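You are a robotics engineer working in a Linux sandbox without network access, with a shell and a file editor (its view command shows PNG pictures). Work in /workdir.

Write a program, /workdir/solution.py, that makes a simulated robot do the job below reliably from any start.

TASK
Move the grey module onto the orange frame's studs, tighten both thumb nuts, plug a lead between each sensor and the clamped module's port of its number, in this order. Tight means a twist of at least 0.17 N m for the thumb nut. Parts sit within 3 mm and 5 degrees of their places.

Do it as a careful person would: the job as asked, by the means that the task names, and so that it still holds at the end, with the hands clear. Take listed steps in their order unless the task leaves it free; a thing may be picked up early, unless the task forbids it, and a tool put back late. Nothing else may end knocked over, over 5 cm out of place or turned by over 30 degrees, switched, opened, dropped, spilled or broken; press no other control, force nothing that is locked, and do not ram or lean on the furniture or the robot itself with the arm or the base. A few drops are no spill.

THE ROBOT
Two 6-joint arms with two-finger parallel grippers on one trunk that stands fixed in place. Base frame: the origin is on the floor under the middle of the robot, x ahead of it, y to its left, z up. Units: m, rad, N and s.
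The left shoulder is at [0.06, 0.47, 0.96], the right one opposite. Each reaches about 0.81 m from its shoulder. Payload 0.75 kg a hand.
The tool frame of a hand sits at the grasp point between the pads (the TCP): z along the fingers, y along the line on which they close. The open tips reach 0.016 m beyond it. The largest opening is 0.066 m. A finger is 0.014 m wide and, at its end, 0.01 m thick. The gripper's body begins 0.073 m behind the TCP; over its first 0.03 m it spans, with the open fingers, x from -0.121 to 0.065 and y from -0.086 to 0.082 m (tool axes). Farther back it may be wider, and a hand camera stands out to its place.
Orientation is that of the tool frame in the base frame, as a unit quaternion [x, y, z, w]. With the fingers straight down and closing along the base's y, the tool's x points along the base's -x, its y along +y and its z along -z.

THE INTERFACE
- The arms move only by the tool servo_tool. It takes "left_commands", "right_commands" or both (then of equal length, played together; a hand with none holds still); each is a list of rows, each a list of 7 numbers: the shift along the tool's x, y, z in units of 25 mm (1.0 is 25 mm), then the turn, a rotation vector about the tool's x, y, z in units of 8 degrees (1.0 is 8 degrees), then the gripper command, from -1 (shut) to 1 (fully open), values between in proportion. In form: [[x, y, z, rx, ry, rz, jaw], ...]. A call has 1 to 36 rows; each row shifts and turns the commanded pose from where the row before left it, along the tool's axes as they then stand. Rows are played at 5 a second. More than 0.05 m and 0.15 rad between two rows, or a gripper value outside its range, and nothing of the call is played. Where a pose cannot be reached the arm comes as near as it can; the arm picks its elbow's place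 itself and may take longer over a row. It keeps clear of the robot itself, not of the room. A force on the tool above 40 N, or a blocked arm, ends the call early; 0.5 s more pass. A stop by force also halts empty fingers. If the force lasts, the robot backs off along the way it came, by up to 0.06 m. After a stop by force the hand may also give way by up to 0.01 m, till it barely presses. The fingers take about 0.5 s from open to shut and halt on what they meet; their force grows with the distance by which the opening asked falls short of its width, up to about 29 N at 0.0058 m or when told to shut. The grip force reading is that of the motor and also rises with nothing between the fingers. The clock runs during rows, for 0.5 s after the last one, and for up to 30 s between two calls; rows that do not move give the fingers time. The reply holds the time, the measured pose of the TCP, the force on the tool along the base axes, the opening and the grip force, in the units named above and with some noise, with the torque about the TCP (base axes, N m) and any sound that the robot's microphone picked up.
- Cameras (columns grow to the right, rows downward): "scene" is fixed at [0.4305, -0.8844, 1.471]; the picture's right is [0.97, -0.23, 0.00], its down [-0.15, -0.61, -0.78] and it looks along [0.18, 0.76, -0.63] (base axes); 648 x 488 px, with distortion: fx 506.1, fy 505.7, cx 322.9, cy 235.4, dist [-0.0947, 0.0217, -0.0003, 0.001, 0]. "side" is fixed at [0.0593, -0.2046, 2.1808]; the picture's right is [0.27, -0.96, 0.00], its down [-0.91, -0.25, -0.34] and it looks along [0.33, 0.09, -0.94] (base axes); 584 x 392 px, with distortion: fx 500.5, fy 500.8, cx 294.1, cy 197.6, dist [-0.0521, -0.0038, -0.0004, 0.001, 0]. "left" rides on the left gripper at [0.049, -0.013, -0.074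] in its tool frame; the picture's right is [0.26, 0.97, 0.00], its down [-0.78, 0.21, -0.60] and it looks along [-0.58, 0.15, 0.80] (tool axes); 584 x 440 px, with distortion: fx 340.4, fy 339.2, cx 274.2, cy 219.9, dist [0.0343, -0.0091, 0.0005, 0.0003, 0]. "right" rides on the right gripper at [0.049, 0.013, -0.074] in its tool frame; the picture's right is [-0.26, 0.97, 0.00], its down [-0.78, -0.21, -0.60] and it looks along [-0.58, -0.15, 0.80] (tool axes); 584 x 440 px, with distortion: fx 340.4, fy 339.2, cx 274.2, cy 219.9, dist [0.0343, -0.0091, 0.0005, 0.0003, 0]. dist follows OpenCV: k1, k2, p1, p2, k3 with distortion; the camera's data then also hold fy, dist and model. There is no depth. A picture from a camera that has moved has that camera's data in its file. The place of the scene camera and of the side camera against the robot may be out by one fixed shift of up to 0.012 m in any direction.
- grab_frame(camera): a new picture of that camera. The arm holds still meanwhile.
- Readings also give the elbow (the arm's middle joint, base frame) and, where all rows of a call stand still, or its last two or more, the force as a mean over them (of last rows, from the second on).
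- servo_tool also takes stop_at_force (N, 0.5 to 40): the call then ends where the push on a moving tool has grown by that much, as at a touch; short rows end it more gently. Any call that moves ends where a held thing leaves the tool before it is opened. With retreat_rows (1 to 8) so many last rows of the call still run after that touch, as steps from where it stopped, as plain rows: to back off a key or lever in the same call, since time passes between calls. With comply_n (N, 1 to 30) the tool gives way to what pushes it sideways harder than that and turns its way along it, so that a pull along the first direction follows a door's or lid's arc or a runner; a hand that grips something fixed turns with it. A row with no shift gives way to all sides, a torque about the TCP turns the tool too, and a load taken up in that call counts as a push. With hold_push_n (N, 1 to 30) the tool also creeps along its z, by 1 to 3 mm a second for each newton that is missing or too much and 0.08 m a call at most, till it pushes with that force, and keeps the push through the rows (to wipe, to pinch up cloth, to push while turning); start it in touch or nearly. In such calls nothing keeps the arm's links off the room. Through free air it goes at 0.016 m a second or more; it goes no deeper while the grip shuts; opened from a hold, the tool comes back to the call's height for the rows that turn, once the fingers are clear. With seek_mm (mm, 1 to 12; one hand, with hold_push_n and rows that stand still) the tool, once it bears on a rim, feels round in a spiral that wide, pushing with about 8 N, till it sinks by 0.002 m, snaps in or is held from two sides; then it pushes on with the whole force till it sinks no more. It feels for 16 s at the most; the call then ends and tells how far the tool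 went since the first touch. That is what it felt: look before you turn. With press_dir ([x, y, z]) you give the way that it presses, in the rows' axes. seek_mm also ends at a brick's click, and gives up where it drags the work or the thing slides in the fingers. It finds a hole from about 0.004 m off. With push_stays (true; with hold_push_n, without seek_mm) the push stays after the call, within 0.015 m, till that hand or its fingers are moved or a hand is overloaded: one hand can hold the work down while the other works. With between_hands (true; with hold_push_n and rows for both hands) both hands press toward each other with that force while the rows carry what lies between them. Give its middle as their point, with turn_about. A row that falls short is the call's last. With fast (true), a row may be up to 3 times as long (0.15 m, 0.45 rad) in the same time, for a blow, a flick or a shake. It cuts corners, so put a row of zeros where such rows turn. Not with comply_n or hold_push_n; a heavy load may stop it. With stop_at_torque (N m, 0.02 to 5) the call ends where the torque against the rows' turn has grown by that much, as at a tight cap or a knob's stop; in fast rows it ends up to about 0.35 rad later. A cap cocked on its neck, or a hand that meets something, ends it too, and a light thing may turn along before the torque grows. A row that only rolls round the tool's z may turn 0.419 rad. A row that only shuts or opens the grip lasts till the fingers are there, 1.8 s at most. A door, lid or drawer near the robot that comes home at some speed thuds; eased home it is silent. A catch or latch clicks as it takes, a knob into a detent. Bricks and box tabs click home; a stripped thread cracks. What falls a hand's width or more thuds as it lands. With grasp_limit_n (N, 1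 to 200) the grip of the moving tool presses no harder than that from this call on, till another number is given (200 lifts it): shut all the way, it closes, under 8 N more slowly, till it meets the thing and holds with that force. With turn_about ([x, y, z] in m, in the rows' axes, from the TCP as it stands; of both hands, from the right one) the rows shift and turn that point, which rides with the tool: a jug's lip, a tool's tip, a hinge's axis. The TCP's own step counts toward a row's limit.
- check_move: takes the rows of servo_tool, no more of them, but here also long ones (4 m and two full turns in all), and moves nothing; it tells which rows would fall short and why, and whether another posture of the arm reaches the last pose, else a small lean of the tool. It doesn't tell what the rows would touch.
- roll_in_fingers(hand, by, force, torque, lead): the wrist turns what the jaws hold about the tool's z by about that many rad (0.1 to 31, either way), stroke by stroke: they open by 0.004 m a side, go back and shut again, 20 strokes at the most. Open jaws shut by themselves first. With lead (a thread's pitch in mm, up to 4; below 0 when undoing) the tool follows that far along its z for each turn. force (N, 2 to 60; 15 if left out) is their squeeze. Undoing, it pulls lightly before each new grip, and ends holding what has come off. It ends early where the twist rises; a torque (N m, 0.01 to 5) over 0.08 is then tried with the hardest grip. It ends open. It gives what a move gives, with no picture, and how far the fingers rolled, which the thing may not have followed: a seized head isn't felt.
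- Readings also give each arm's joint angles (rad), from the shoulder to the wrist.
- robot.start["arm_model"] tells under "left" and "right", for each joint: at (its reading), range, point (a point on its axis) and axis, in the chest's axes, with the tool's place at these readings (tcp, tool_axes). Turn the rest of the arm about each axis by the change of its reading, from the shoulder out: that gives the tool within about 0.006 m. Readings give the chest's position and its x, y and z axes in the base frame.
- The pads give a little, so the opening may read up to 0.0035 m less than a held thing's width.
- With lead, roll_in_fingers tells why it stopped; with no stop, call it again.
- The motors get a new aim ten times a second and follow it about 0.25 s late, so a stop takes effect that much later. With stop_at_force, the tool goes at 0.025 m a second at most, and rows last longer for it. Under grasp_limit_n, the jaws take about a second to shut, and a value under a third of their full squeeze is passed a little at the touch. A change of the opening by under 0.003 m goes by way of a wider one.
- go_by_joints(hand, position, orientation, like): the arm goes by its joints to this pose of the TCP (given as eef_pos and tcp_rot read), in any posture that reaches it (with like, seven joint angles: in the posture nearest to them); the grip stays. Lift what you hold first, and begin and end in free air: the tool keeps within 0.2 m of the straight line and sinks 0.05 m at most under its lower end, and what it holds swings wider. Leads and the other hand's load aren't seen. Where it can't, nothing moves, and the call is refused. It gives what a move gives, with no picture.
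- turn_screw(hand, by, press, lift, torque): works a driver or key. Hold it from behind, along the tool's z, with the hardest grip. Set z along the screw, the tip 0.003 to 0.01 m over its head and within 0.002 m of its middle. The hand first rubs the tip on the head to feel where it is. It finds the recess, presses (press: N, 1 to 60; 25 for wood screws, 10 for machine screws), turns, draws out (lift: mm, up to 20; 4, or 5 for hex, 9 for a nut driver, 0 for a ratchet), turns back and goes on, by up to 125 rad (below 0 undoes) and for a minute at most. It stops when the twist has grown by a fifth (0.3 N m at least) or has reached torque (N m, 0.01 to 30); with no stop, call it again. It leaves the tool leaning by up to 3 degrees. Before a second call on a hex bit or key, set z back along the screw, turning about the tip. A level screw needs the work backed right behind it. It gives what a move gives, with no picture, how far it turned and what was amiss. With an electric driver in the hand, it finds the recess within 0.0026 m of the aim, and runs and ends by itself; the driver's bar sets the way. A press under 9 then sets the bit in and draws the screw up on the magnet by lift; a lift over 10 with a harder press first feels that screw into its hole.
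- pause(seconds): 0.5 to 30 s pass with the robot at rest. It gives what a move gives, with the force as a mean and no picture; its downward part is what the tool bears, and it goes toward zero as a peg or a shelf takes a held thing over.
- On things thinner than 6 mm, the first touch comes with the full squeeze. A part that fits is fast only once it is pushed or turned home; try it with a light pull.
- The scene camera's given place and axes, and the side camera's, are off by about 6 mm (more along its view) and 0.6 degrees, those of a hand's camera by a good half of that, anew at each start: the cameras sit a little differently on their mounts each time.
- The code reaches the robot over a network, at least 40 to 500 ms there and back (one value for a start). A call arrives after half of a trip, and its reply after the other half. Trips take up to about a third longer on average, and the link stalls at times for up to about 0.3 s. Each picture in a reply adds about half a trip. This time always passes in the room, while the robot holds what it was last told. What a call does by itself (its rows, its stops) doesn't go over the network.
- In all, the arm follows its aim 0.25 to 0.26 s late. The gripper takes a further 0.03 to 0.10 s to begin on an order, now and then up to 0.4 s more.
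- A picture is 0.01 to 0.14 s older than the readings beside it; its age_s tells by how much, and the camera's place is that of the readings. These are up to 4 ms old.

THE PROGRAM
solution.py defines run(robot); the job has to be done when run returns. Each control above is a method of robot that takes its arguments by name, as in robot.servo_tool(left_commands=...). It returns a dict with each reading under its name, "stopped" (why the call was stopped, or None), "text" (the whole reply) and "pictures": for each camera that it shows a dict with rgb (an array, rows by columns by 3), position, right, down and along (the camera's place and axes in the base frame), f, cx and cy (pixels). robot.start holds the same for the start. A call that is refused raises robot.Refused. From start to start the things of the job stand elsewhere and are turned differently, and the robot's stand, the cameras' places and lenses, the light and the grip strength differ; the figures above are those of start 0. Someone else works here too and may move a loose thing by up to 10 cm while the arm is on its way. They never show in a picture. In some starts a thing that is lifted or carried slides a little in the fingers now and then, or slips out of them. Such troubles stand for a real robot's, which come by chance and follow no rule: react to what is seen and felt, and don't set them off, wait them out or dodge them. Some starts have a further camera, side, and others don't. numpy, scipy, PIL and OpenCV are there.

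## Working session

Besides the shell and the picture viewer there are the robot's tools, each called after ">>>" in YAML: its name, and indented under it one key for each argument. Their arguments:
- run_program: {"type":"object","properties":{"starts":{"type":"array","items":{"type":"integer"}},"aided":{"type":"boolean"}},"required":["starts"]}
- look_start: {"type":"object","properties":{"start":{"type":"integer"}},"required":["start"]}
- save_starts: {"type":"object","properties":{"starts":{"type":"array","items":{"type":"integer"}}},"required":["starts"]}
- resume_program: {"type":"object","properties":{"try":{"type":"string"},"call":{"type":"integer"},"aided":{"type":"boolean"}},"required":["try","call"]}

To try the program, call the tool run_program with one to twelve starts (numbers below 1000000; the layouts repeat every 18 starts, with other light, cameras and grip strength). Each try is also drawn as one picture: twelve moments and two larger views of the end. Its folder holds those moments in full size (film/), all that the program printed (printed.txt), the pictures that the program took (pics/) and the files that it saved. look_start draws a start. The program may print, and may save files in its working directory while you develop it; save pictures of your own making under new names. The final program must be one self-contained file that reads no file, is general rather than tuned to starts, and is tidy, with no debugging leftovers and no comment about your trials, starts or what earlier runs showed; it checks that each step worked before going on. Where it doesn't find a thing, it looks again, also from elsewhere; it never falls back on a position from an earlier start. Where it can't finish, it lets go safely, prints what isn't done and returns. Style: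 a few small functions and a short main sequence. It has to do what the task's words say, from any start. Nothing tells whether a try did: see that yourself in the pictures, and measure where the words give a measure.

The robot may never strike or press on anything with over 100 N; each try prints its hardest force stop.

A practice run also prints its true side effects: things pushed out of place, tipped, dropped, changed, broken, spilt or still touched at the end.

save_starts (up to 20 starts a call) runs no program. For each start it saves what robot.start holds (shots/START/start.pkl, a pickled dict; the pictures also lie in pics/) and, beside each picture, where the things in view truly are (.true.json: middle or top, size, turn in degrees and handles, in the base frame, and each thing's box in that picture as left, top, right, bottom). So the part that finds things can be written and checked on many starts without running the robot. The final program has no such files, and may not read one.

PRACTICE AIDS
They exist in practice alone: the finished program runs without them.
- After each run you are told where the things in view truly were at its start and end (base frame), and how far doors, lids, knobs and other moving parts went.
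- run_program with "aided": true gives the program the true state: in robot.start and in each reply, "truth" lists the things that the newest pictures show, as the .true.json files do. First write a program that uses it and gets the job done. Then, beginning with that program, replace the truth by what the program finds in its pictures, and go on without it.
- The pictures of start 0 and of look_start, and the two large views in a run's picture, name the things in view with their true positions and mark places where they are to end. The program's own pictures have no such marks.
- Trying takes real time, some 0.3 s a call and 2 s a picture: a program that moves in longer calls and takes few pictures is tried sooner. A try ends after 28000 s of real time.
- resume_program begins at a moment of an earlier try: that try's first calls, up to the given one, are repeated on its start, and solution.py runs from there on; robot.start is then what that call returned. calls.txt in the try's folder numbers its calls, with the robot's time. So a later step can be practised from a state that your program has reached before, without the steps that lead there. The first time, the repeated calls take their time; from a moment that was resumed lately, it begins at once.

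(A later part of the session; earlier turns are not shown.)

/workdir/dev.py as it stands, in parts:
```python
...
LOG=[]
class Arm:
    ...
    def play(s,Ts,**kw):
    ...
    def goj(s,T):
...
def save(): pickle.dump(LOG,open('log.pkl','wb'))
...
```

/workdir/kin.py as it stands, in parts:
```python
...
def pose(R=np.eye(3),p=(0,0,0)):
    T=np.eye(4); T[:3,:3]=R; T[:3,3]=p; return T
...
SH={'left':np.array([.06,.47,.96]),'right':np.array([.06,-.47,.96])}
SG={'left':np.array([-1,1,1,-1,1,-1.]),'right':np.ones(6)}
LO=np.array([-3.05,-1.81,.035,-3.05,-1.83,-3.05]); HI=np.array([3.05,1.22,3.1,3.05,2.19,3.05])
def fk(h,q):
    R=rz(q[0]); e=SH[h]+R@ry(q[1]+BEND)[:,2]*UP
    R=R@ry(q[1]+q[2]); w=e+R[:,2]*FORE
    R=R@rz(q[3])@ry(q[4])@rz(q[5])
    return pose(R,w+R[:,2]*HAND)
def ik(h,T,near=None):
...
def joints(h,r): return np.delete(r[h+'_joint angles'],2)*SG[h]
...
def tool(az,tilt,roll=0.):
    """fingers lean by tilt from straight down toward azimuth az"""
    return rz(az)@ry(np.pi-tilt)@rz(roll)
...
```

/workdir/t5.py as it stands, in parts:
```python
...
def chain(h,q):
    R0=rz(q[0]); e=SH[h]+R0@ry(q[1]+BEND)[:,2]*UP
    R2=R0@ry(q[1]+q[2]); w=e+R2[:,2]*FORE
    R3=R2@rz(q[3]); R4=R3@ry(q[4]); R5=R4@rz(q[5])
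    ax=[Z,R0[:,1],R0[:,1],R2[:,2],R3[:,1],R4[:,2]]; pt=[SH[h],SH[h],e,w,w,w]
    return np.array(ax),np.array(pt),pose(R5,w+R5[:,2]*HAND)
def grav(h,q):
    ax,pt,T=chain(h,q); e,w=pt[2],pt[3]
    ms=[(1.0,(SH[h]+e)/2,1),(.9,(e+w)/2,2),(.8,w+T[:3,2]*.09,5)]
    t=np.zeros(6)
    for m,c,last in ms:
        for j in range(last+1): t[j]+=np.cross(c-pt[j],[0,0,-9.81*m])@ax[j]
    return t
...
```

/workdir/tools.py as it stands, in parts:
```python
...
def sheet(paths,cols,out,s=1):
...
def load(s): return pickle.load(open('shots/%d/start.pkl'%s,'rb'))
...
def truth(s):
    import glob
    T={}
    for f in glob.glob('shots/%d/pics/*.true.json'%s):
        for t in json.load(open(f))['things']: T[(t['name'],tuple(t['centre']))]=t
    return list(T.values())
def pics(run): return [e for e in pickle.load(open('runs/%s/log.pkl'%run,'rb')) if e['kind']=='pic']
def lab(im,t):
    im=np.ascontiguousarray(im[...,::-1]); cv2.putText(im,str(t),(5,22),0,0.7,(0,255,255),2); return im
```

```bash
cd /workdir && cat > t6.py <<'E'
from t5 import *
from tools import truth
for s in (4,):
  L=pickle.load(open('runs/007_start%d/log.pkl'%s,'rb'))
  for h in SH:
    M=[e for e in L if e['kind']=='move' and e['h']==h]
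    M=M[1:] if h=='left' else M[:-1]
    Q=np.array([joints(h,e['r']) for e in M]); Qc=np.array([ik(h,e['cmd'],q) for e,q in zip(M,Q)])
    print(h,Qc[0],grav(h,Qc[0]))
    for e,q,qc in list(zip(M,Q,Qc))[::1 if h=='right' else 2]:
        ax,pt,T=chain(h,q); J=np.vstack([np.cross(ax,T[:3,3]-pt).T,ax.T]); tau=J.T@np.r_[e['r'][h+'_force'],e['r'][h+'_wrist_torque']]
        print('%.1f'%np.degrees(qc-Qc[0])[0],np.degrees(q-Qc[0]),'tau',tau)
for s in range(18):
    print(s,[(t['name'][:4],t['centre'][:2],t['yaw']) for t in truth(s) if t['name'] in('leaflet','wiring chart')])
E
python3 t6.py
```

```text
left [-0.51  0.04  1.91  0.1   1.04 -0.55] [ 0.    5.05  3.52 -0.06  0.1  -0.  ]
0.0 [ 0.23  0.52  0.64 -0.29  0.57  0.76] tau [ 0.31  0.71  2.85 -0.07  1.64  0.02]
0.4 [0.23 0.52 0.64 0.4  0.34 0.3 ] tau [-0.23 -0.9  -0.95 -0.08 -0.23 -0.06]
0.8 [0.52 1.03 0.87 0.8  0.97 0.7 ] tau [ 0.   -1.27 -1.23 -0.05 -0.24 -0.05]
1.2 [0.92 1.44 1.33 1.2  1.43 0.87] tau [-0.49 -1.13 -1.03 -0.27 -0.17 -0.07]
1.6 [1.32 1.72 1.84 1.6  1.43 1.27] tau [-0.24 -0.99 -1.2  -0.05 -0.41 -0.03]
2.0 [1.72 2.35 2.07 2.   1.94 1.79] tau [-0.05 -1.06 -0.96 -0.05 -0.21 -0.03]
2.4 [2.01 2.75 2.53 2.46 2.34 2.08] tau [-0.1  -1.36 -1.07 -0.05 -0.1  -0.02]
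2.0 [2.01 2.75 2.53 2.29 2.17 2.08] tau [-0.25  0.12  0.06 -0.09  0.09 -0.02]
1.6 [1.84 2.75 2.48 1.77 1.83 1.67] tau [0.03 1.37 1.59 0.09 0.47 0.12]
1.2 [1.49 2.52 1.96 1.2  1.43 1.67] tau [0.19 1.76 1.17 0.17 0.02 0.11]
0.8 [1.21 2.24 1.44 0.8  1.26 1.16] tau [0.29 1.23 1.28 0.24 0.19 0.13]
0.4 [0.8  1.95 1.16 0.28 0.74 0.87] tau [0.3  1.37 1.51 0.22 0.44 0.13]
0.0 [0.29 1.44 0.87 0.05 0.22 0.59] tau [0.24 1.51 1.34 0.26 0.21 0.16]
-0.4 [-0.17  1.15  0.36 -0.12 -0.18 -0.22] tau [-0.06  1.75  1.4   0.06  0.25  0.1 ]
-0.8 [-0.4   0.75 -0.16 -0.92 -0.46 -0.33] tau [ 0.15  1.35  0.66  0.14 -0.09  0.07]
-1.2 [-1.09  0.23 -0.27 -1.03 -1.04 -1.02] tau [ 0.35  1.47  0.82  0.31 -0.    0.14]
-1.6 [-1.32 -0.05 -0.73 -1.61 -1.44 -1.19] tau [0.53 1.79 1.57 0.28 0.28 0.08]
-2.0 [-1.6  -0.46 -1.08 -2.12 -1.84 -1.42] tau [0.07 1.62 1.25 0.05 0.22 0.07]
-2.4 [-2.12 -1.14 -1.36 -2.7  -2.47 -1.94] tau [ 0.44  1.39  0.61  0.21 -0.1  -0.02]
-2.0 [-2.17 -1.14 -1.36 -1.84 -2.07 -1.99] tau [0.13 0.62 0.71 0.03 0.22 0.04]
-1.6 [-1.77 -1.14 -1.36 -1.84 -1.72 -1.53] tau [-0.28 -0.82 -1.09 -0.11 -0.36 -0.08]
-1.2 [-1.6  -1.09 -0.85 -1.21 -1.55 -1.42] tau [-0.   -0.97 -1.09 -0.03 -0.35 -0.08]
-0.8 [-0.91 -0.34 -0.73 -1.03 -0.58 -0.73] tau [ 0.08 -0.55 -0.14  0.05  0.09 -0.04]
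-0.4 [-0.51  0.12 -0.33 -0.63 -0.23 -0.22] tau [-0.17 -0.7  -0.38 -0.06 -0.01 -0.06]
0.0 [-0.17  0.46 -0.05 -0.12 -0.06  0.07] tau [ 0.08 -0.97 -1.05  0.05 -0.25 -0.08]
right [ 0.77  0.68  1.06  0.07  0.39 -0.08] [ 0.    9.3   4.23 -0.02  0.6  -0.  ]
0.0 [-0.2   0.72  1.09 -0.25  0.12  0.24] tau [ 0.29  0.37  2.69 -0.    1.58 -0.  ]
0.2 [-0.2   0.95  1.09  0.55  0.23 -0.16] tau [0.36 0.43 2.28 0.02 1.33 0.01]
0.4 [ 0.03  1.12  0.97  0.78  0.63 -0.16] tau [-0.69 -0.51  1.14 -0.14  0.75 -0.04]
0.6 [0.32 1.23 0.97 0.67 0.63 0.3 ] tau [ 0.23 -2.19 -1.6   0.05 -0.56  0.01]
0.8 [0.61 1.41 1.09 0.44 0.92 0.81] tau [-0.3  -1.34 -0.81 -0.01 -0.32  0.02]
1.0 [0.61 1.63 1.09 0.78 1.32 1.1 ] tau [-0.73 -2.07 -1.49 -0.15 -0.62 -0.08]
1.2 [0.84 1.81 1.26 1.75 1.55 0.7 ] tau [ 0.2  -1.53 -1.46  0.04 -0.69 -0.  ]
1.4 [1.01 2.04 1.49 1.87 1.55 0.7 ] tau [-0.12 -1.91 -1.37 -0.01 -0.54 -0.01]
1.6 [1.35 2.15 1.89 1.52 1.66 1.44] tau [ 0.17 -2.26 -1.94  0.   -0.75 -0.04]
1.8 [1.52 2.32 2.06 1.52 1.72 2.02] tau [ 0.08 -2.86 -2.45 -0.03 -0.98 -0.07]
2.0 [1.64 2.55 2.29 2.56 1.95 1.61] tau [-0.44 -2.32 -1.92  0.04 -0.81  0.06]
2.2 [1.81 2.72 2.58 2.67 2.12 1.5 ] tau [ 0.26 -2.71 -2.29  0.1  -0.85  0.03]
2.4 [2.21 3.12 2.58 1.93 2.75 2.65] tau [-0.38 -1.56 -0.5  -0.02 -0.1   0.03]
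2.2 [2.21 3.12 2.58 2.04 2.52 2.53] tau [ 0.45 -1.59 -0.63  0.1  -0.    0.04]
2.0 [2.21 3.12 2.58 2.27 2.64 2.13] tau [0.57 1.25 2.85 0.04 1.53 0.04]
1.8 [1.92 3.12 2.35 2.27 2.64 1.5 ] tau [0.7  0.73 2.61 0.07 1.5  0.04]
1.6 [1.81 3.12 2.35 1.35 2.07 1.9 ] tau [0.46 0.66 0.77 0.07 0.45 0.04]
1.4 [1.75 3.12 2.29 1.07 1.72 1.73] tau [-0.29  1.3   0.87 -0.05  0.38 -0.01]
1.2 [1.52 3.12 2.29 1.07 1.26 1.21] tau [ 0.19  1.86  0.42  0.08 -0.07  0.07]
1.0 [1.35 3.01 2.18 0.78 1.15 1.04] tau [ 0.05  2.23  1.06 -0.06  0.33 -0.06]
0.8 [1.01 3.01 1.95 0.55 0.75 1.04] tau [-0.09  2.45  0.31  0.02 -0.19  0.03]
0.6 [0.72 2.84 1.77 1.07 1.15 0.01] tau [ 0.74  3.6   2.56  0.04  0.93 -0.  ]
0.4 [0.61 2.72 1.49 0.44 1.03 0.3 ] tau [-0.66  2.81  1.7  -0.1   0.61 -0.01]
0.2 [ 0.55  2.61  1.14 -0.02  0.92  0.41] tau [0.67 2.9  1.93 0.08 0.73 0.03]
0.0 [ 0.32  2.32  1.09 -0.65  0.52  0.41] tau [-0.56  2.81  1.36 -0.09  0.4  -0.02]
-0.2 [ 0.15  1.92  1.09 -0.65 -0.28  0.41] tau [ 0.72  2.15  0.33  0.12 -0.08  0.04]
-0.4 [-0.25  1.92  0.46 -0.14  0.12 -0.68] tau [0.09 2.27 1.28 0.01 0.45 0.02]
-0.6 [-0.37  1.92  0.17 -0.25  0.12 -0.96] tau [1.   3.83 2.5  0.12 0.86 0.04]
-0.8 [-0.48  1.75  0.06 -1.05 -0.34 -0.56] tau [-0.2   2.78  1.3  -0.11  0.39 -0.07]
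-1.0 [-0.65  1.52 -0.23 -1.05 -0.46 -0.85] tau [0.88 3.17 1.59 0.11 0.42 0.04]
-1.2 [-0.88  1.35 -0.35 -1.74 -0.69 -0.96] tau [ 0.03  3.2   1.7  -0.01  0.61 -0.01]
-1.4 [-1.06  1.12 -0.86 -1.97 -0.46 -0.96] tau [ 0.39  3.23  1.96  0.01  0.73 -0.03]
-1.6 [-1.34  0.83 -1.03 -1.45 -0.74 -1.77] tau [0.8  2.99 1.26 0.11 0.35 0.05]
-1.8 [-1.46  0.83 -1.32 -2.26 -1.03 -1.59] tau [ 0.4   2.56  1.51  0.04  0.46 -0.  ]
-2.0 [-1.69  0.32 -1.32 -2.37 -1.26 -1.59] tau [-0.08  2.57  0.45 -0.03 -0.11 -0.01]
-2.2 [-1.97  0.2  -1.32 -1.57 -1.54 -2.8 ] tau [-0.04  2.92  1.66  0.1   0.61  0.11]
-2.4 [-2.09  0.14 -1.72 -2.43 -1.54 -2.57] tau [-0.25  3.09  1.59 -0.06  0.55 -0.03]
-2.2 [-2.14 -0.08 -1.72 -2.77 -1.83 -1.59] tau [-0.22  1.76  0.68 -0.04  0.07 -0.02]
-2.0 [-2.09 -0.08 -1.72 -3.23 -1.83 -1.08] tau [-0.96  0.05 -1.66 -0.14 -0.96 -0.05]
-1.8 [-1.97 -0.08 -1.66 -1.86 -1.77 -1.88] tau [-0.61 -0.26 -2.01 -0.06 -1.21  0.01]
-1.6 [-1.74 -0.08 -1.26 -1.63 -1.43 -1.59] tau [-0.04  0.16 -0.85  0.   -0.63  0.02]
-1.4 [-1.74 -0.08 -1.26 -0.82 -0.97 -1.99] tau [ 1.03  0.03  0.03  0.11 -0.03  0.02]
-1.2 [-1.34 -0.08 -0.86 -1.74 -1.26 -0.68] tau [-0.84 -1.36 -2.   -0.1  -0.95 -0.04]
-1.0 [-1.34 -0.08 -0.46 -0.77 -1.03 -1.36] tau [-0.4  -1.33 -2.09  0.03 -1.14  0.06]
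-0.8 [-1.   -0.08 -0.46 -1.34 -0.74 -0.39] tau [ 0.   -1.   -0.39  0.   -0.11  0.01]
-0.6 [-0.65 -0.08 -0.06 -1.17 -0.74 -0.1 ] tau [ 0.03 -1.37 -0.72 -0.01 -0.21 -0.02]
-0.4 [-0.6   0.2  -0.06 -0.65 -0.17 -0.28] tau [-0.3  -1.07 -0.34  0.01 -0.03  0.04]
-0.2 [-0.37  0.55 -0.06 -0.77  0.06  0.13] tau [ 0.5  -1.64 -0.12  0.09  0.19  0.04]
0.0 [-0.25  0.72  0.06 -0.25  0.23  0.13] tau [ 0.3  -1.77 -0.52  0.03 -0.07 -0.01]
0 []
1 []
2 []
3 []
4 []
5 []
6 []
7 []
8 [('leaf', [0.766, 0.144], -86.0)]
9 []
10 [('wiri', [0.751, -0.277], -85.0)]
11 []
12 []
13 []
14 [('wiri', [0.79, -0.316], -72.0)]
15 []
16 []
17 []
```

```bash
cd /workdir
cat > solution.py <<'E'
import sys; sys.path.insert(0,'/workdir')
from dev import *
D=np.radians
def run(robot):
    A={h:Arm(robot,h) for h in SH}; rng=np.random.default_rng(int(robot.start['left_eef_pos'][0]*1e4))
    try:
        for h in SH:
            a=A[h]; T=pose(tool(0,0),[.3,SH[h][1]*.9,1.0]); q=ik(h,T)
            a.last=robot.go_by_joints(hand=h,position=[float(x) for x in T[:3,3]],orientation=[float(x) for x in Rot.from_matrix(T[:3,:3]).as_quat()],like=[float(x) for x in np.insert(q*SG[h],2,0)]); a.cmd=T
        for h,a in A.items():
            n=0; sg=np.sign(SH[h][1])
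            while n<16:
                T=pose(tool(-sg*rng.uniform(0,1.4),rng.uniform(0,1.1),rng.uniform(-1,1)),[rng.uniform(.3,.56),sg*rng.uniform(-.1,.3),rng.uniform(.97,1.05)])
                q=ik(h,T,joints(h,a.last))
                if q is None or q[4]<.3 or q[2]<.5 or (q<LO+.1).any() or (q>HI-.1).any(): continue
                a.goj(T); n+=1; dq=rng.choice([-1,1],6)*.05
                for s in(1,-1):
                    a.play([fk(h,q+s*dq*k) for k in(.5,1,1,.7,.4,.2,0)]); LOG[-1]['dir']=-s*np.sign(dq)
                if n==1:
                    for k in range(8): a.play([a.cmd]); LOG[-1]['still']=1
                    for k in range(4): r=robot.pause(seconds=.5); print(r[h+'_eef_pos'],r[h+'_tcp_rot'],r[h+'_force'])
            a.goj(pose(tool(0,0),[.3,SH[h][1]*.9,1.0]))
    finally: save()
E
```

```text
(no output)
```

>>> run_program:
  starts: [1,2,3]

```text
start 1: the program ran to its end; ended at 285 s after 124 calls; force stops 0; side effects: none; picture: runs/008_start1/film.png
truly, at the start (base frame, m): small electronic module middle [0.503, 0.264, 0.763], turned -92.0 degrees; thumb nut middle [0.692, 0.204, 0.75], turned -56.0 degrees; thumb nut middle [0.65, 0.25, 0.75], turned 91.0 degrees; sensor lead middle [0.451, -0.339, 0.743]; lead plug middle [0.403, -0.257, 0.747], turned 19.0 degrees; lead plug middle [0.441, -0.244, 0.747], turned 20.0 degrees; sensor lead middle [0.512, -0.384, 0.743]; lead plug middle [0.485, -0.293, 0.747], turned 6.0 degrees; lead plug middle [0.525, -0.29, 0.747], turned -177.0 degrees; sensor lead middle [0.676, -0.261, 0.743]; lead plug middle [0.669, -0.177, 0.747], turned -171.0 degrees; lead plug middle [0.709, -0.17, 0.747], turned 10.0 degrees; sensor lead middle [0.677, -0.425, 0.743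]; lead plug middle [0.676, -0.331, 0.747], turned 168.0 degrees; lead plug middle [0.715, -0.338, 0.747], turned 167.0 degrees
truly, at the end (base frame, m): small electronic module middle [0.503, 0.264, 0.763], turned -92.0 degrees; thumb nut middle [0.692, 0.204, 0.75], turned -56.0 degrees; thumb nut middle [0.65, 0.25, 0.75], turned 91.0 degrees; sensor lead middle [0.451, -0.339, 0.743]; lead plug middle [0.403, -0.257, 0.747], turned 19.0 degrees; lead plug middle [0.441, -0.244, 0.747], turned 20.0 degrees; sensor lead middle [0.512, -0.384, 0.743]; lead plug middle [0.485, -0.293, 0.747], turned 6.0 degrees; lead plug middle [0.525, -0.29, 0.747], turned -177.0 degrees; sensor lead middle [0.676, -0.261, 0.743]; lead plug middle [0.669, -0.177, 0.747], turned -171.0 degrees; lead plug middle [0.709, -0.17, 0.747], turned 10.0 degrees; sensor lead middle [0.677, -0.425, 0.743]; lead plug middle [0.676, -0.331, 0.747], turned 168.0 degrees; lead plug middle [0.715, -0.338, 0.747], turned 167.0 degrees
[0.3957, 0.1779, 0.9954] [0.376, 0.917, -0.05, 0.127] [4.4, -3.9, 0.6]
[0.3956, 0.1779, 0.9955] [0.376, 0.916, -0.051, 0.128] [3.9, -3.2, -0.9]
[0.3958, 0.1778, 0.9955] [0.376, 0.916, -0.051, 0.128] [3.6, -2.7, -0.3]
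[0.3957, 0.1778, 0.9955] [0.377, 0.916, -0.051, 0.128] [3.3, -2.7, -1.5]
[0.3994, -0.1155, 0.9846] [0.162, 0.983, 0.05, 0.069] [4.3, 5.8, 0.6]
[0.3994, -0.1156, 0.9847] [0.162, 0.983, 0.05, 0.069] [4.5, 6.3, -0.2]
[0.3995, -0.1156, 0.9848] [0.163, 0.983, 0.05, 0.069] [4.9, 5.9, 0.9]
[0.3995, -0.1156, 0.9849] [0.163, 0.983, 0.05, 0.069] [3.7, 4.8, -0.1]

start 2: the program ran to its end; ended at 284 s after 124 calls; force stops 0; side effects: none; picture: runs/008_start2/film.png
truly, at the start (base frame, m): small electronic module middle [0.446, 0.367, 0.763], turned -69.0 degrees; thumb nut middle [0.596, 0.462, 0.75], turned -61.0 degrees; thumb nut middle [0.646, 0.225, 0.75], turned -57.0 degrees; sensor lead middle [0.327, -0.242, 0.743]; lead plug middle [0.34, -0.148, 0.747], turned -19.0 degrees; lead plug middle [0.377, -0.162, 0.747], turned 157.0 degrees; sensor lead middle [0.453, -0.306, 0.743]; lead plug middle [0.431, -0.214, 0.747], turned 177.0 degrees; lead plug middle [0.471, -0.213, 0.747], turned 180.0 degrees; sensor lead middle [0.541, -0.314, 0.743]; lead plug middle [0.53, -0.22, 0.747], turned 170.0 degrees; lead plug middle [0.57, -0.224, 0.747], turned 173.0 degrees; sensor lead middle [0.627, -0.285, 0.743]; lead plug middle [0.607, -0.192, 0.747], turned 178.0 degrees; lead plug middle [0.647, -0.192, 0.747], turned 179.0 degrees
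truly, at the end (base frame, m): small electronic module middle [0.446, 0.367, 0.763], turned -69.0 degrees; thumb nut middle [0.596, 0.462, 0.75], turned -61.0 degrees; thumb nut middle [0.646, 0.225, 0.75], turned -57.0 degrees; sensor lead middle [0.327, -0.242, 0.743]; lead plug middle [0.34, -0.148, 0.747], turned -19.0 degrees; lead plug middle [0.377, -0.162, 0.747], turned 157.0 degrees; sensor lead middle [0.453, -0.306, 0.743]; lead plug middle [0.431, -0.214, 0.747], turned 177.0 degrees; lead plug middle [0.471, -0.213, 0.747], turned 180.0 degrees; sensor lead middle [0.541, -0.314, 0.743]; lead plug middle [0.53, -0.22, 0.747], turned 170.0 degrees; lead plug middle [0.57, -0.224, 0.747], turned 173.0 degrees; sensor lead middle [0.627, -0.285, 0.743]; lead plug middle [0.607, -0.192, 0.747], turned 178.0 degrees; lead plug middle [0.647, -0.192, 0.747], turned 179.0 degrees
[0.4243, 0.2405, 0.9909] [0.274, 0.962, -0.005, 0.01] [-5.1, 1.9, -0.8]
[0.4244, 0.2404, 0.9907] [0.274, 0.962, -0.005, 0.01] [-4.1, 2.1, -0.6]
[0.4245, 0.2404, 0.9908] [0.274, 0.962, -0.005, 0.01] [-4.7, 2.1, -1.5]
[0.4246, 0.2404, 0.9908] [0.274, 0.962, -0.005, 0.01] [-3.3, 1.9, -0.1]
[0.3697, -0.2094, 0.9885] [-0.104, 0.936, 0.005, 0.335] [0.0, 2.3, -2.3]
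[0.3699, -0.2094, 0.9888] [-0.104, 0.936, 0.005, 0.335] [0.3, 2.2, -2.8]
[0.37, -0.2094, 0.989] [-0.104, 0.936, 0.005, 0.335] [-0.7, 0.2, -2.5]
[0.3701, -0.2093, 0.9891] [-0.104, 0.936, 0.005, 0.335] [-0.4, 2.1, -2.9]

start 3: the program ran to its end; ended at 242 s after 124 calls; force stops 0; side effects: none; picture: runs/008_start3/film.png
truly, at the start (base frame, m): small electronic module middle [0.403, 0.197, 0.763], turned -105.0 degrees; thumb nut middle [0.529, 0.221, 0.75], turned -42.0 degrees; thumb nut middle [0.499, 0.16, 0.75], turned -100.0 degrees; sensor lead middle [0.4, -0.476, 0.745]; lead plug middle [0.345, -0.396, 0.747], turned -159.0 degrees; lead plug middle [0.373, -0.39, 0.748], turned -81.0 degrees; sensor lead middle [0.439, -0.424, 0.747]; lead plug middle [0.425, -0.332, 0.747], turned -4.0 degrees; lead plug middle [0.463, -0.332, 0.747], turned -4.0 degrees; sensor lead middle [0.543, -0.427, 0.743]; lead plug middle [0.531, -0.333, 0.747], turned 171.0 degrees; lead plug middle [0.571, -0.337, 0.747], turned 174.0 degrees; sensor lead middle [0.698, -0.34, 0.743]; lead plug middle [0.658, -0.254, 0.747], turned -171.0 degrees; lead plug middle [0.697, -0.245, 0.747], turned -168.0 degrees
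truly, at the end (base frame, m): small electronic module middle [0.403, 0.197, 0.763], turned -105.0 degrees; thumb nut middle [0.529, 0.221, 0.75], turned -42.0 degrees; thumb nut middle [0.499, 0.16, 0.75], turned -100.0 degrees; sensor lead middle [0.4, -0.476, 0.745]; lead plug middle [0.345, -0.396, 0.747], turned -159.0 degrees; lead plug middle [0.373, -0.39, 0.748], turned -81.0 degrees; sensor lead middle [0.439, -0.424, 0.747]; lead plug middle [0.425, -0.332, 0.747], turned -4.0 degrees; lead plug middle [0.463, -0.332, 0.747], turned -4.0 degrees; sensor lead middle [0.543, -0.427, 0.743]; lead plug middle [0.531, -0.333, 0.747], turned 171.0 degrees; lead plug middle [0.571, -0.337, 0.747], turned 174.0 degrees; sensor lead middle [0.698, -0.34, 0.743]; lead plug middle [0.658, -0.254, 0.747], turned -171.0 degrees; lead plug middle [0.697, -0.245, 0.747], turned -168.0 degrees
[0.3276, 0.0238, 0.994] [0.077, 0.988, -0.042, 0.129] [4.8, -8.2, 1.3]
[0.3276, 0.0238, 0.9941] [0.077, 0.988, -0.042, 0.129] [3.9, -8.2, 0.3]
[0.3275, 0.0239, 0.9942] [0.077, 0.988, -0.042, 0.129] [5.0, -8.4, 2.0]
[0.3274, 0.0239, 0.9942] [0.077, 0.988, -0.042, 0.129] [4.7, -7.7, 0.5]
[0.3672, -0.0105, 1.0054] [-0.264, 0.889, -0.019, 0.372] [0.1, -0.3, 2.4]
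[0.3672, -0.0105, 1.0052] [-0.264, 0.889, -0.019, 0.372] [-1.2, -0.1, 2.1]
[0.3671, -0.0105, 1.0053] [-0.264, 0.889, -0.019, 0.372] [-1.3, -1.0, 1.1]
[0.3671, -0.0106, 1.0051] [-0.264, 0.89, -0.02, 0.372] [-0.9, -0.1, 1.7]
```

```bash
cd /workdir && cat > t6.py <<'E'
from t5 import *
allq=[]
for s in (1,2,3):
  L=pickle.load(open('runs/008_start%d/log.pkl'%s,'rb'))
  for h in SH:
    S=[e for e in L if e['h']==h and 'still' in e]
    print(s,h,'still pos',(np.array([e['r'][h+'_eef_pos'] for e in S])-S[0]['r'][h+'_eef_pos']).T.round(4).tolist()); 
    Q=np.degrees([joints(h,e['r']) for e in S]); print('   joint sd',Q.std(0))
    M=[e for e in L if e['h']==h and 'dir' in e]
    Q=np.array([joints(h,e['r']) for e in M]); Qc=np.array([ik(h,e['cmd'],q) for e,q in zip(M,Q)]); Gr=np.array([grav(h,q) for q in Q]); dr=np.array([e['dir'] for e in M])
    dq=np.degrees(Q-Qc); allq.append((Q,dq,Gr,dr))
    print('   centre',((dq[::2]+dq[1::2])/2).mean(0),'half',(-dq*dr).mean(0),'g',Gr.mean(0))
Q,dq,Gr,dr=[np.vstack(x) for x in zip(*allq)]
for j in range(6):
    A=np.c_[np.ones(len(Q)),Gr[:,j],dr[:,j],dr[:,j]*np.abs(Gr[:,j])]; x=np.linalg.lstsq(A,dq[:,j],rcond=None)[0]
    print('  j',j,'const,grav,dir,dir*|g|',x.round(3).tolist(),'res',(dq[:,j]-A@x).std().round(2))
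    if j in(1,2):
        r=np.array([(fk('right',q)[:3,3]-SH['right'])[:2] for q in Q]); r=np.linalg.norm(r,axis=1)
        A=np.c_[np.ones(len(Q)),r,dr[:,j],dr[:,j]*r]; x=np.linalg.lstsq(A,dq[:,j],rcond=None)[0]; print('     by reach',x.round(3).tolist(),(dq[:,j]-A@x).std().round(2))
E
python3 t6.py
```

```text
1 left still pos [[0.0, -0.0002, -0.0003, -0.0004, -0.0007, -0.0008, -0.0009, -0.001], [0.0, 0.0, 0.0001, 0.0001, 0.0, 0.0001, 0.0001, 0.0001], [0.0, 0.0, 0.0, -0.0001, -0.0002, -0.0002, -0.0002, -0.0001]]
   joint sd [0.   0.06 0.07 0.   0.   0.  ]
   centre [ 0.01  1.14  0.47 -0.04  0.17  0.03] half [0.32 0.65 0.45 0.22 0.2  0.21] g [ 0.    6.27  3.86 -0.03  0.25 -0.  ]
1 right still pos [[0.0, 0.0, 0.0, -0.0001, 0.0, 0.0, 0.0, -0.0001], [0.0, -0.0001, -0.0002, -0.0003, -0.0005, -0.0006, -0.0007, -0.0007], [0.0, 0.0, 0.0001, 0.0001, 0.0003, 0.0004, 0.0004, 0.0005]]
   joint sd [0.   0.06 0.06 0.   0.   0.  ]
   centre [-0.09  1.06  0.49  0.16  0.17 -0.22] half [0.3  0.62 0.49 0.26 0.09 0.37] g [ 0.    6.5   3.84  0.03  0.18 -0.  ]
2 left still pos [[0.0, 0.0002, 0.0004, 0.0005, 0.0009, 0.001, 0.0012, 0.0013], [0.0, 0.0, -0.0001, -0.0001, -0.0001, -0.0002, -0.0002, -0.0002], [0.0, 0.0002, 0.0003, 0.0004, 0.0006, 0.0006, 0.0007, 0.0007]]
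   joint sd [0.   0.   0.08 0.   0.   0.  ]
   centre [-0.01  1.14  0.6   0.    0.    0.1 ] half [0.25 0.72 0.52 0.1  0.16 0.32] g [ 0.    6.76  3.79  0.06  0.17 -0.  ]
2 right still pos [[0.0, 0.0004, 0.0005, 0.0007, 0.0008, 0.0006, 0.0007, 0.0008], [0.0, 0.0002, 0.0003, 0.0002, 0.0003, 0.0004, 0.0004, 0.0005], [0.0, 0.0006, 0.0009, 0.0013, 0.0016, 0.0018, 0.0021, 0.0023]]
   joint sd [0.05 0.04 0.07 0.02 0.04 0.03]
   centre [ 0.04  1.3   0.21 -0.05  0.28 -0.03] half [0.29 0.72 0.49 0.15 0.23 0.43] g [ 0.    6.69  3.85 -0.01  0.22  0.  ]
3 left still pos [[0.0, -0.0001, -0.0002, -0.0003, -0.0003, -0.0004, -0.0004, -0.0006], [0.0, 0.0, 0.0001, 0.0001, 0.0001, 0.0002, 0.0002, 0.0001], [0.0, 0.0, 0.0, 0.0001, 0.0001, 0.0001, 0.0002, 0.0003]]
   joint sd [0.04 0.05 0.03 0.   0.06 0.  ]
   centre [-0.05  1.04  0.48 -0.17  0.21  0.1 ] half [0.26 0.65 0.53 0.15 0.16 0.21] g [ 0.    6.23  3.88 -0.09  0.26 -0.  ]
3 right still pos [[0.0, 0.0, 0.0001, 0.0002, 0.0002, 0.0003, 0.0003, 0.0004], [0.0, -0.0001, 0.0, -0.0002, -0.0003, -0.0003, -0.0004, -0.0006], [0.0, -0.0002, -0.0002, -0.0008, -0.0009, -0.0011, -0.0013, -0.0017]]
   joint sd [0.   0.06 0.06 0.   0.   0.  ]
   centre [-0.05  1.06  0.53 -0.05  0.21 -0.12] half [0.33 0.66 0.52 0.19 0.1  0.23] g [0.   6.66 3.79 0.04 0.19 0.  ]
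  j 0 const,grav,dir,dir*|g| [-0.026, 0.0, -0.293, 0.0] res 0.14
  j 1 const,grav,dir,dir*|g| [0.21, 0.139, -0.219, -0.068] res 0.19
     by reach [-0.232, 2.71, -0.018, -1.301] 0.22
  j 2 const,grav,dir,dir*|g| [0.458, 0.002, -0.111, -0.101] res 0.33
     by reach [0.388, 0.152, -0.533, 0.069] 0.33
  j 3 const,grav,dir,dir*|g| [-0.023, 1.032, -0.152, -0.189] res 0.29
  j 4 const,grav,dir,dir*|g| [0.06, 0.542, -0.154, -0.015] res 0.25
  j 5 const,grav,dir,dir*|g| [-0.025, -0.0, -0.295, -0.0] res 0.33
```

```bash
cd /workdir
python3 - <<'E'
from tools import *
for r in('005_start0','005_start17','004_start4'):
    P=pics(r); print(r,[(i,e['cam'][0],e['tag']) for i,e in enumerate(P)])
p=P[0]['pic']; print({k:v for k,v in p.items() if k!='rgb'}); print(P[0]['r'])
P=pics('005_start0')
sheet([lab(e['pic']['rgb'],i) for i,e in enumerate(P)][:12],4,'v/a.png',.8)
E
```

```text
005_start0 [(0, 'r', ''), (1, 'l', ''), (2, 'r', ''), (3, 'r', ''), (4, 'l', ''), (5, 's', ''), (6, 'l', ''), (7, 's', ''), (8, 'l', ''), (9, 's', ''), (10, 'l', ''), (11, 's', ''), (12, 'l', ''), (13, 's', ''), (14, 'l', ''), (15, 's', ''), (16, 'r', ''), (17, 'l', ''), (18, 's', ''), (19, 'r', ''), (20, 'l', ''), (21, 's', ''), (22, 'r', ''), (23, 'l', ''), (24, 's', ''), (25, 's', ''), (26, 's', ''), (27, 'r', '')]
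005_start17 [(0, 'r', ''), (1, 'l', ''), (2, 'r', ''), (3, 'r', ''), (4, 'l', ''), (5, 's', ''), (6, 'l', ''), (7, 's', ''), (8, 'l', ''), (9, 's', ''), (10, 'l', ''), (11, 's', ''), (12, 'l', ''), (13, 's', ''), (14, 'l', ''), (15, 's', ''), (16, 'r', ''), (17, 'l', ''), (18, 's', ''), (19, 'r', ''), (20, 'l', ''), (21, 's', ''), (22, 'r', ''), (23, 'l', ''), (24, 's', ''), (25, 's', ''), (26, 's', ''), (27, 'r', '')]
004_start4 [(0, 'l', ''), (1, 'l', ''), (2, 'l', ''), (3, 'l', ''), (4, 'l', ''), (5, 'l', ''), (6, 'l', ''), (7, 'l', ''), (8, 'l', ''), (9, 'l', ''), (10, 'l', ''), (11, 'l', ''), (12, 'l', ''), (13, 'l', 'jaw'), (14, 'l', 'jaw'), (15, 'l', 'jaw'), (16, 'l', 'jaw'), (17, 'l', 'jaw'), (18, 's', ''), (19, 's', ''), (20, 'r', ''), (21, 'r', ''), (22, 'r', ''), (23, 'r', ''), (24, 'r', ''), (25, 'r', ''), (26, 'r', ''), (27, 'r', ''), (28, 'r', ''), (29, 'r', ''), (30, 'r', 'jaw'), (31, 'r', 'jaw'), (32, 'r', 'jaw'), (33, 'r', 'jaw'), (34, 'r', 'jaw')]
{'position': array([0.3278, 0.0777, 1.0543]), 'right': array([0.5974, 0.8019, 0.0018]), 'down': array([ 0.6458, -0.4824,  0.5918]), 'along': array([ 0.4755, -0.3524, -0.8061]), 'f': 340.4, 'cx': 274.2, 'cy': 219.9, 'fy': 339.2, 'dist': array([ 0.0343, -0.0091,  0.0005,  0.0003,  0.    ]), 'model': 'radial', 'age_s': 0.045}
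{'stopped': None, 'text': "time: 4.5\nleft_eef_pos: [0.3676, 0.0485, 0.98]\nleft_tcp_rot: [0.434, 0.901, 0.001, -0.003]\nleft_force: [-7.9, 11.8, -4.2]\nleft_wrist_torque: [0.04, 0.06, 0.06]\nleft_gripper_width: 0.066\nleft_gripper_force: 0.1\nleft_joint angles: [0.941, 0.623, 0.0, 0.909, 0.0, 1.616, 0.04]\nleft_elbow: [0.192, 0.2904, 1.1709]\nright_eef_pos: [0.2985, -0.3477, 1.0444]\nright_tcp_rot: [-0.002, 1.0, 0.001, 0.0]\nright_force: [5.5, 3.0, 2.9]\nright_wrist_torque: [0.01, -0.09, -0.06]\nright_gripper_width: 0.0658\nright_gripper_force: 0.0\nright_joint angles: [0.473, -0.3, 0.0, 1.939, 0.002, 1.503, 0.468]\nright_elbow: [0.0308, -0.4836, 1.2648]\nleft joints allow a turn about the tool's z of: [2.967, -2.967]\nchest position: [-0.0001, 0.0001, 0.96]\nchest axes: [[1.0, 0.0, 0.0], [0.0, 1.0, 0.0], [0.0, 0.0, 1.0]]", 'time': 4.5, 'left_eef_pos': [0.3676, 0.0485, 0.98], 'left_tcp_rot': [0.434, 0.901, 0.001, -0.003], 'left_force': [-7.9, 11.8, -4.2], 'left_wrist_torque': [0.04, 0.06, 0.06], 'left_gripper_width': 0.066, 'left_gripper_force': 0.1, 'left_joint angles': [0.941, 0.623, 0.0, 0.909, 0.0, 1.616, 0.04], 'left_elbow': [0.192, 0.2904, 1.1709], 'right_eef_pos': [0.2985, -0.3477, 1.0444], 'right_tcp_rot': [-0.002, 1.0, 0.001, 0.0], 'right_force': [5.5, 3.0, 2.9], 'right_wrist_torque': [0.01, -0.09, -0.06], 'right_gripper_width': 0.0658, 'right_gripper_force': 0.0, 'right_joint angles': [0.473, -0.3, 0.0, 1.939, 0.002, 1.503, 0.468], 'right_elbow': [0.0308, -0.4836, 1.2648], "left joints allow a turn about the tool's z of": [2.967, -2.967], 'chest position': [-0.0001, 0.0001, 0.96], 'chest axes': [[1.0, 0.0, 0.0], [0.0, 1.0, 0.0], [0.0, 0.0, 1.0]]}
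```

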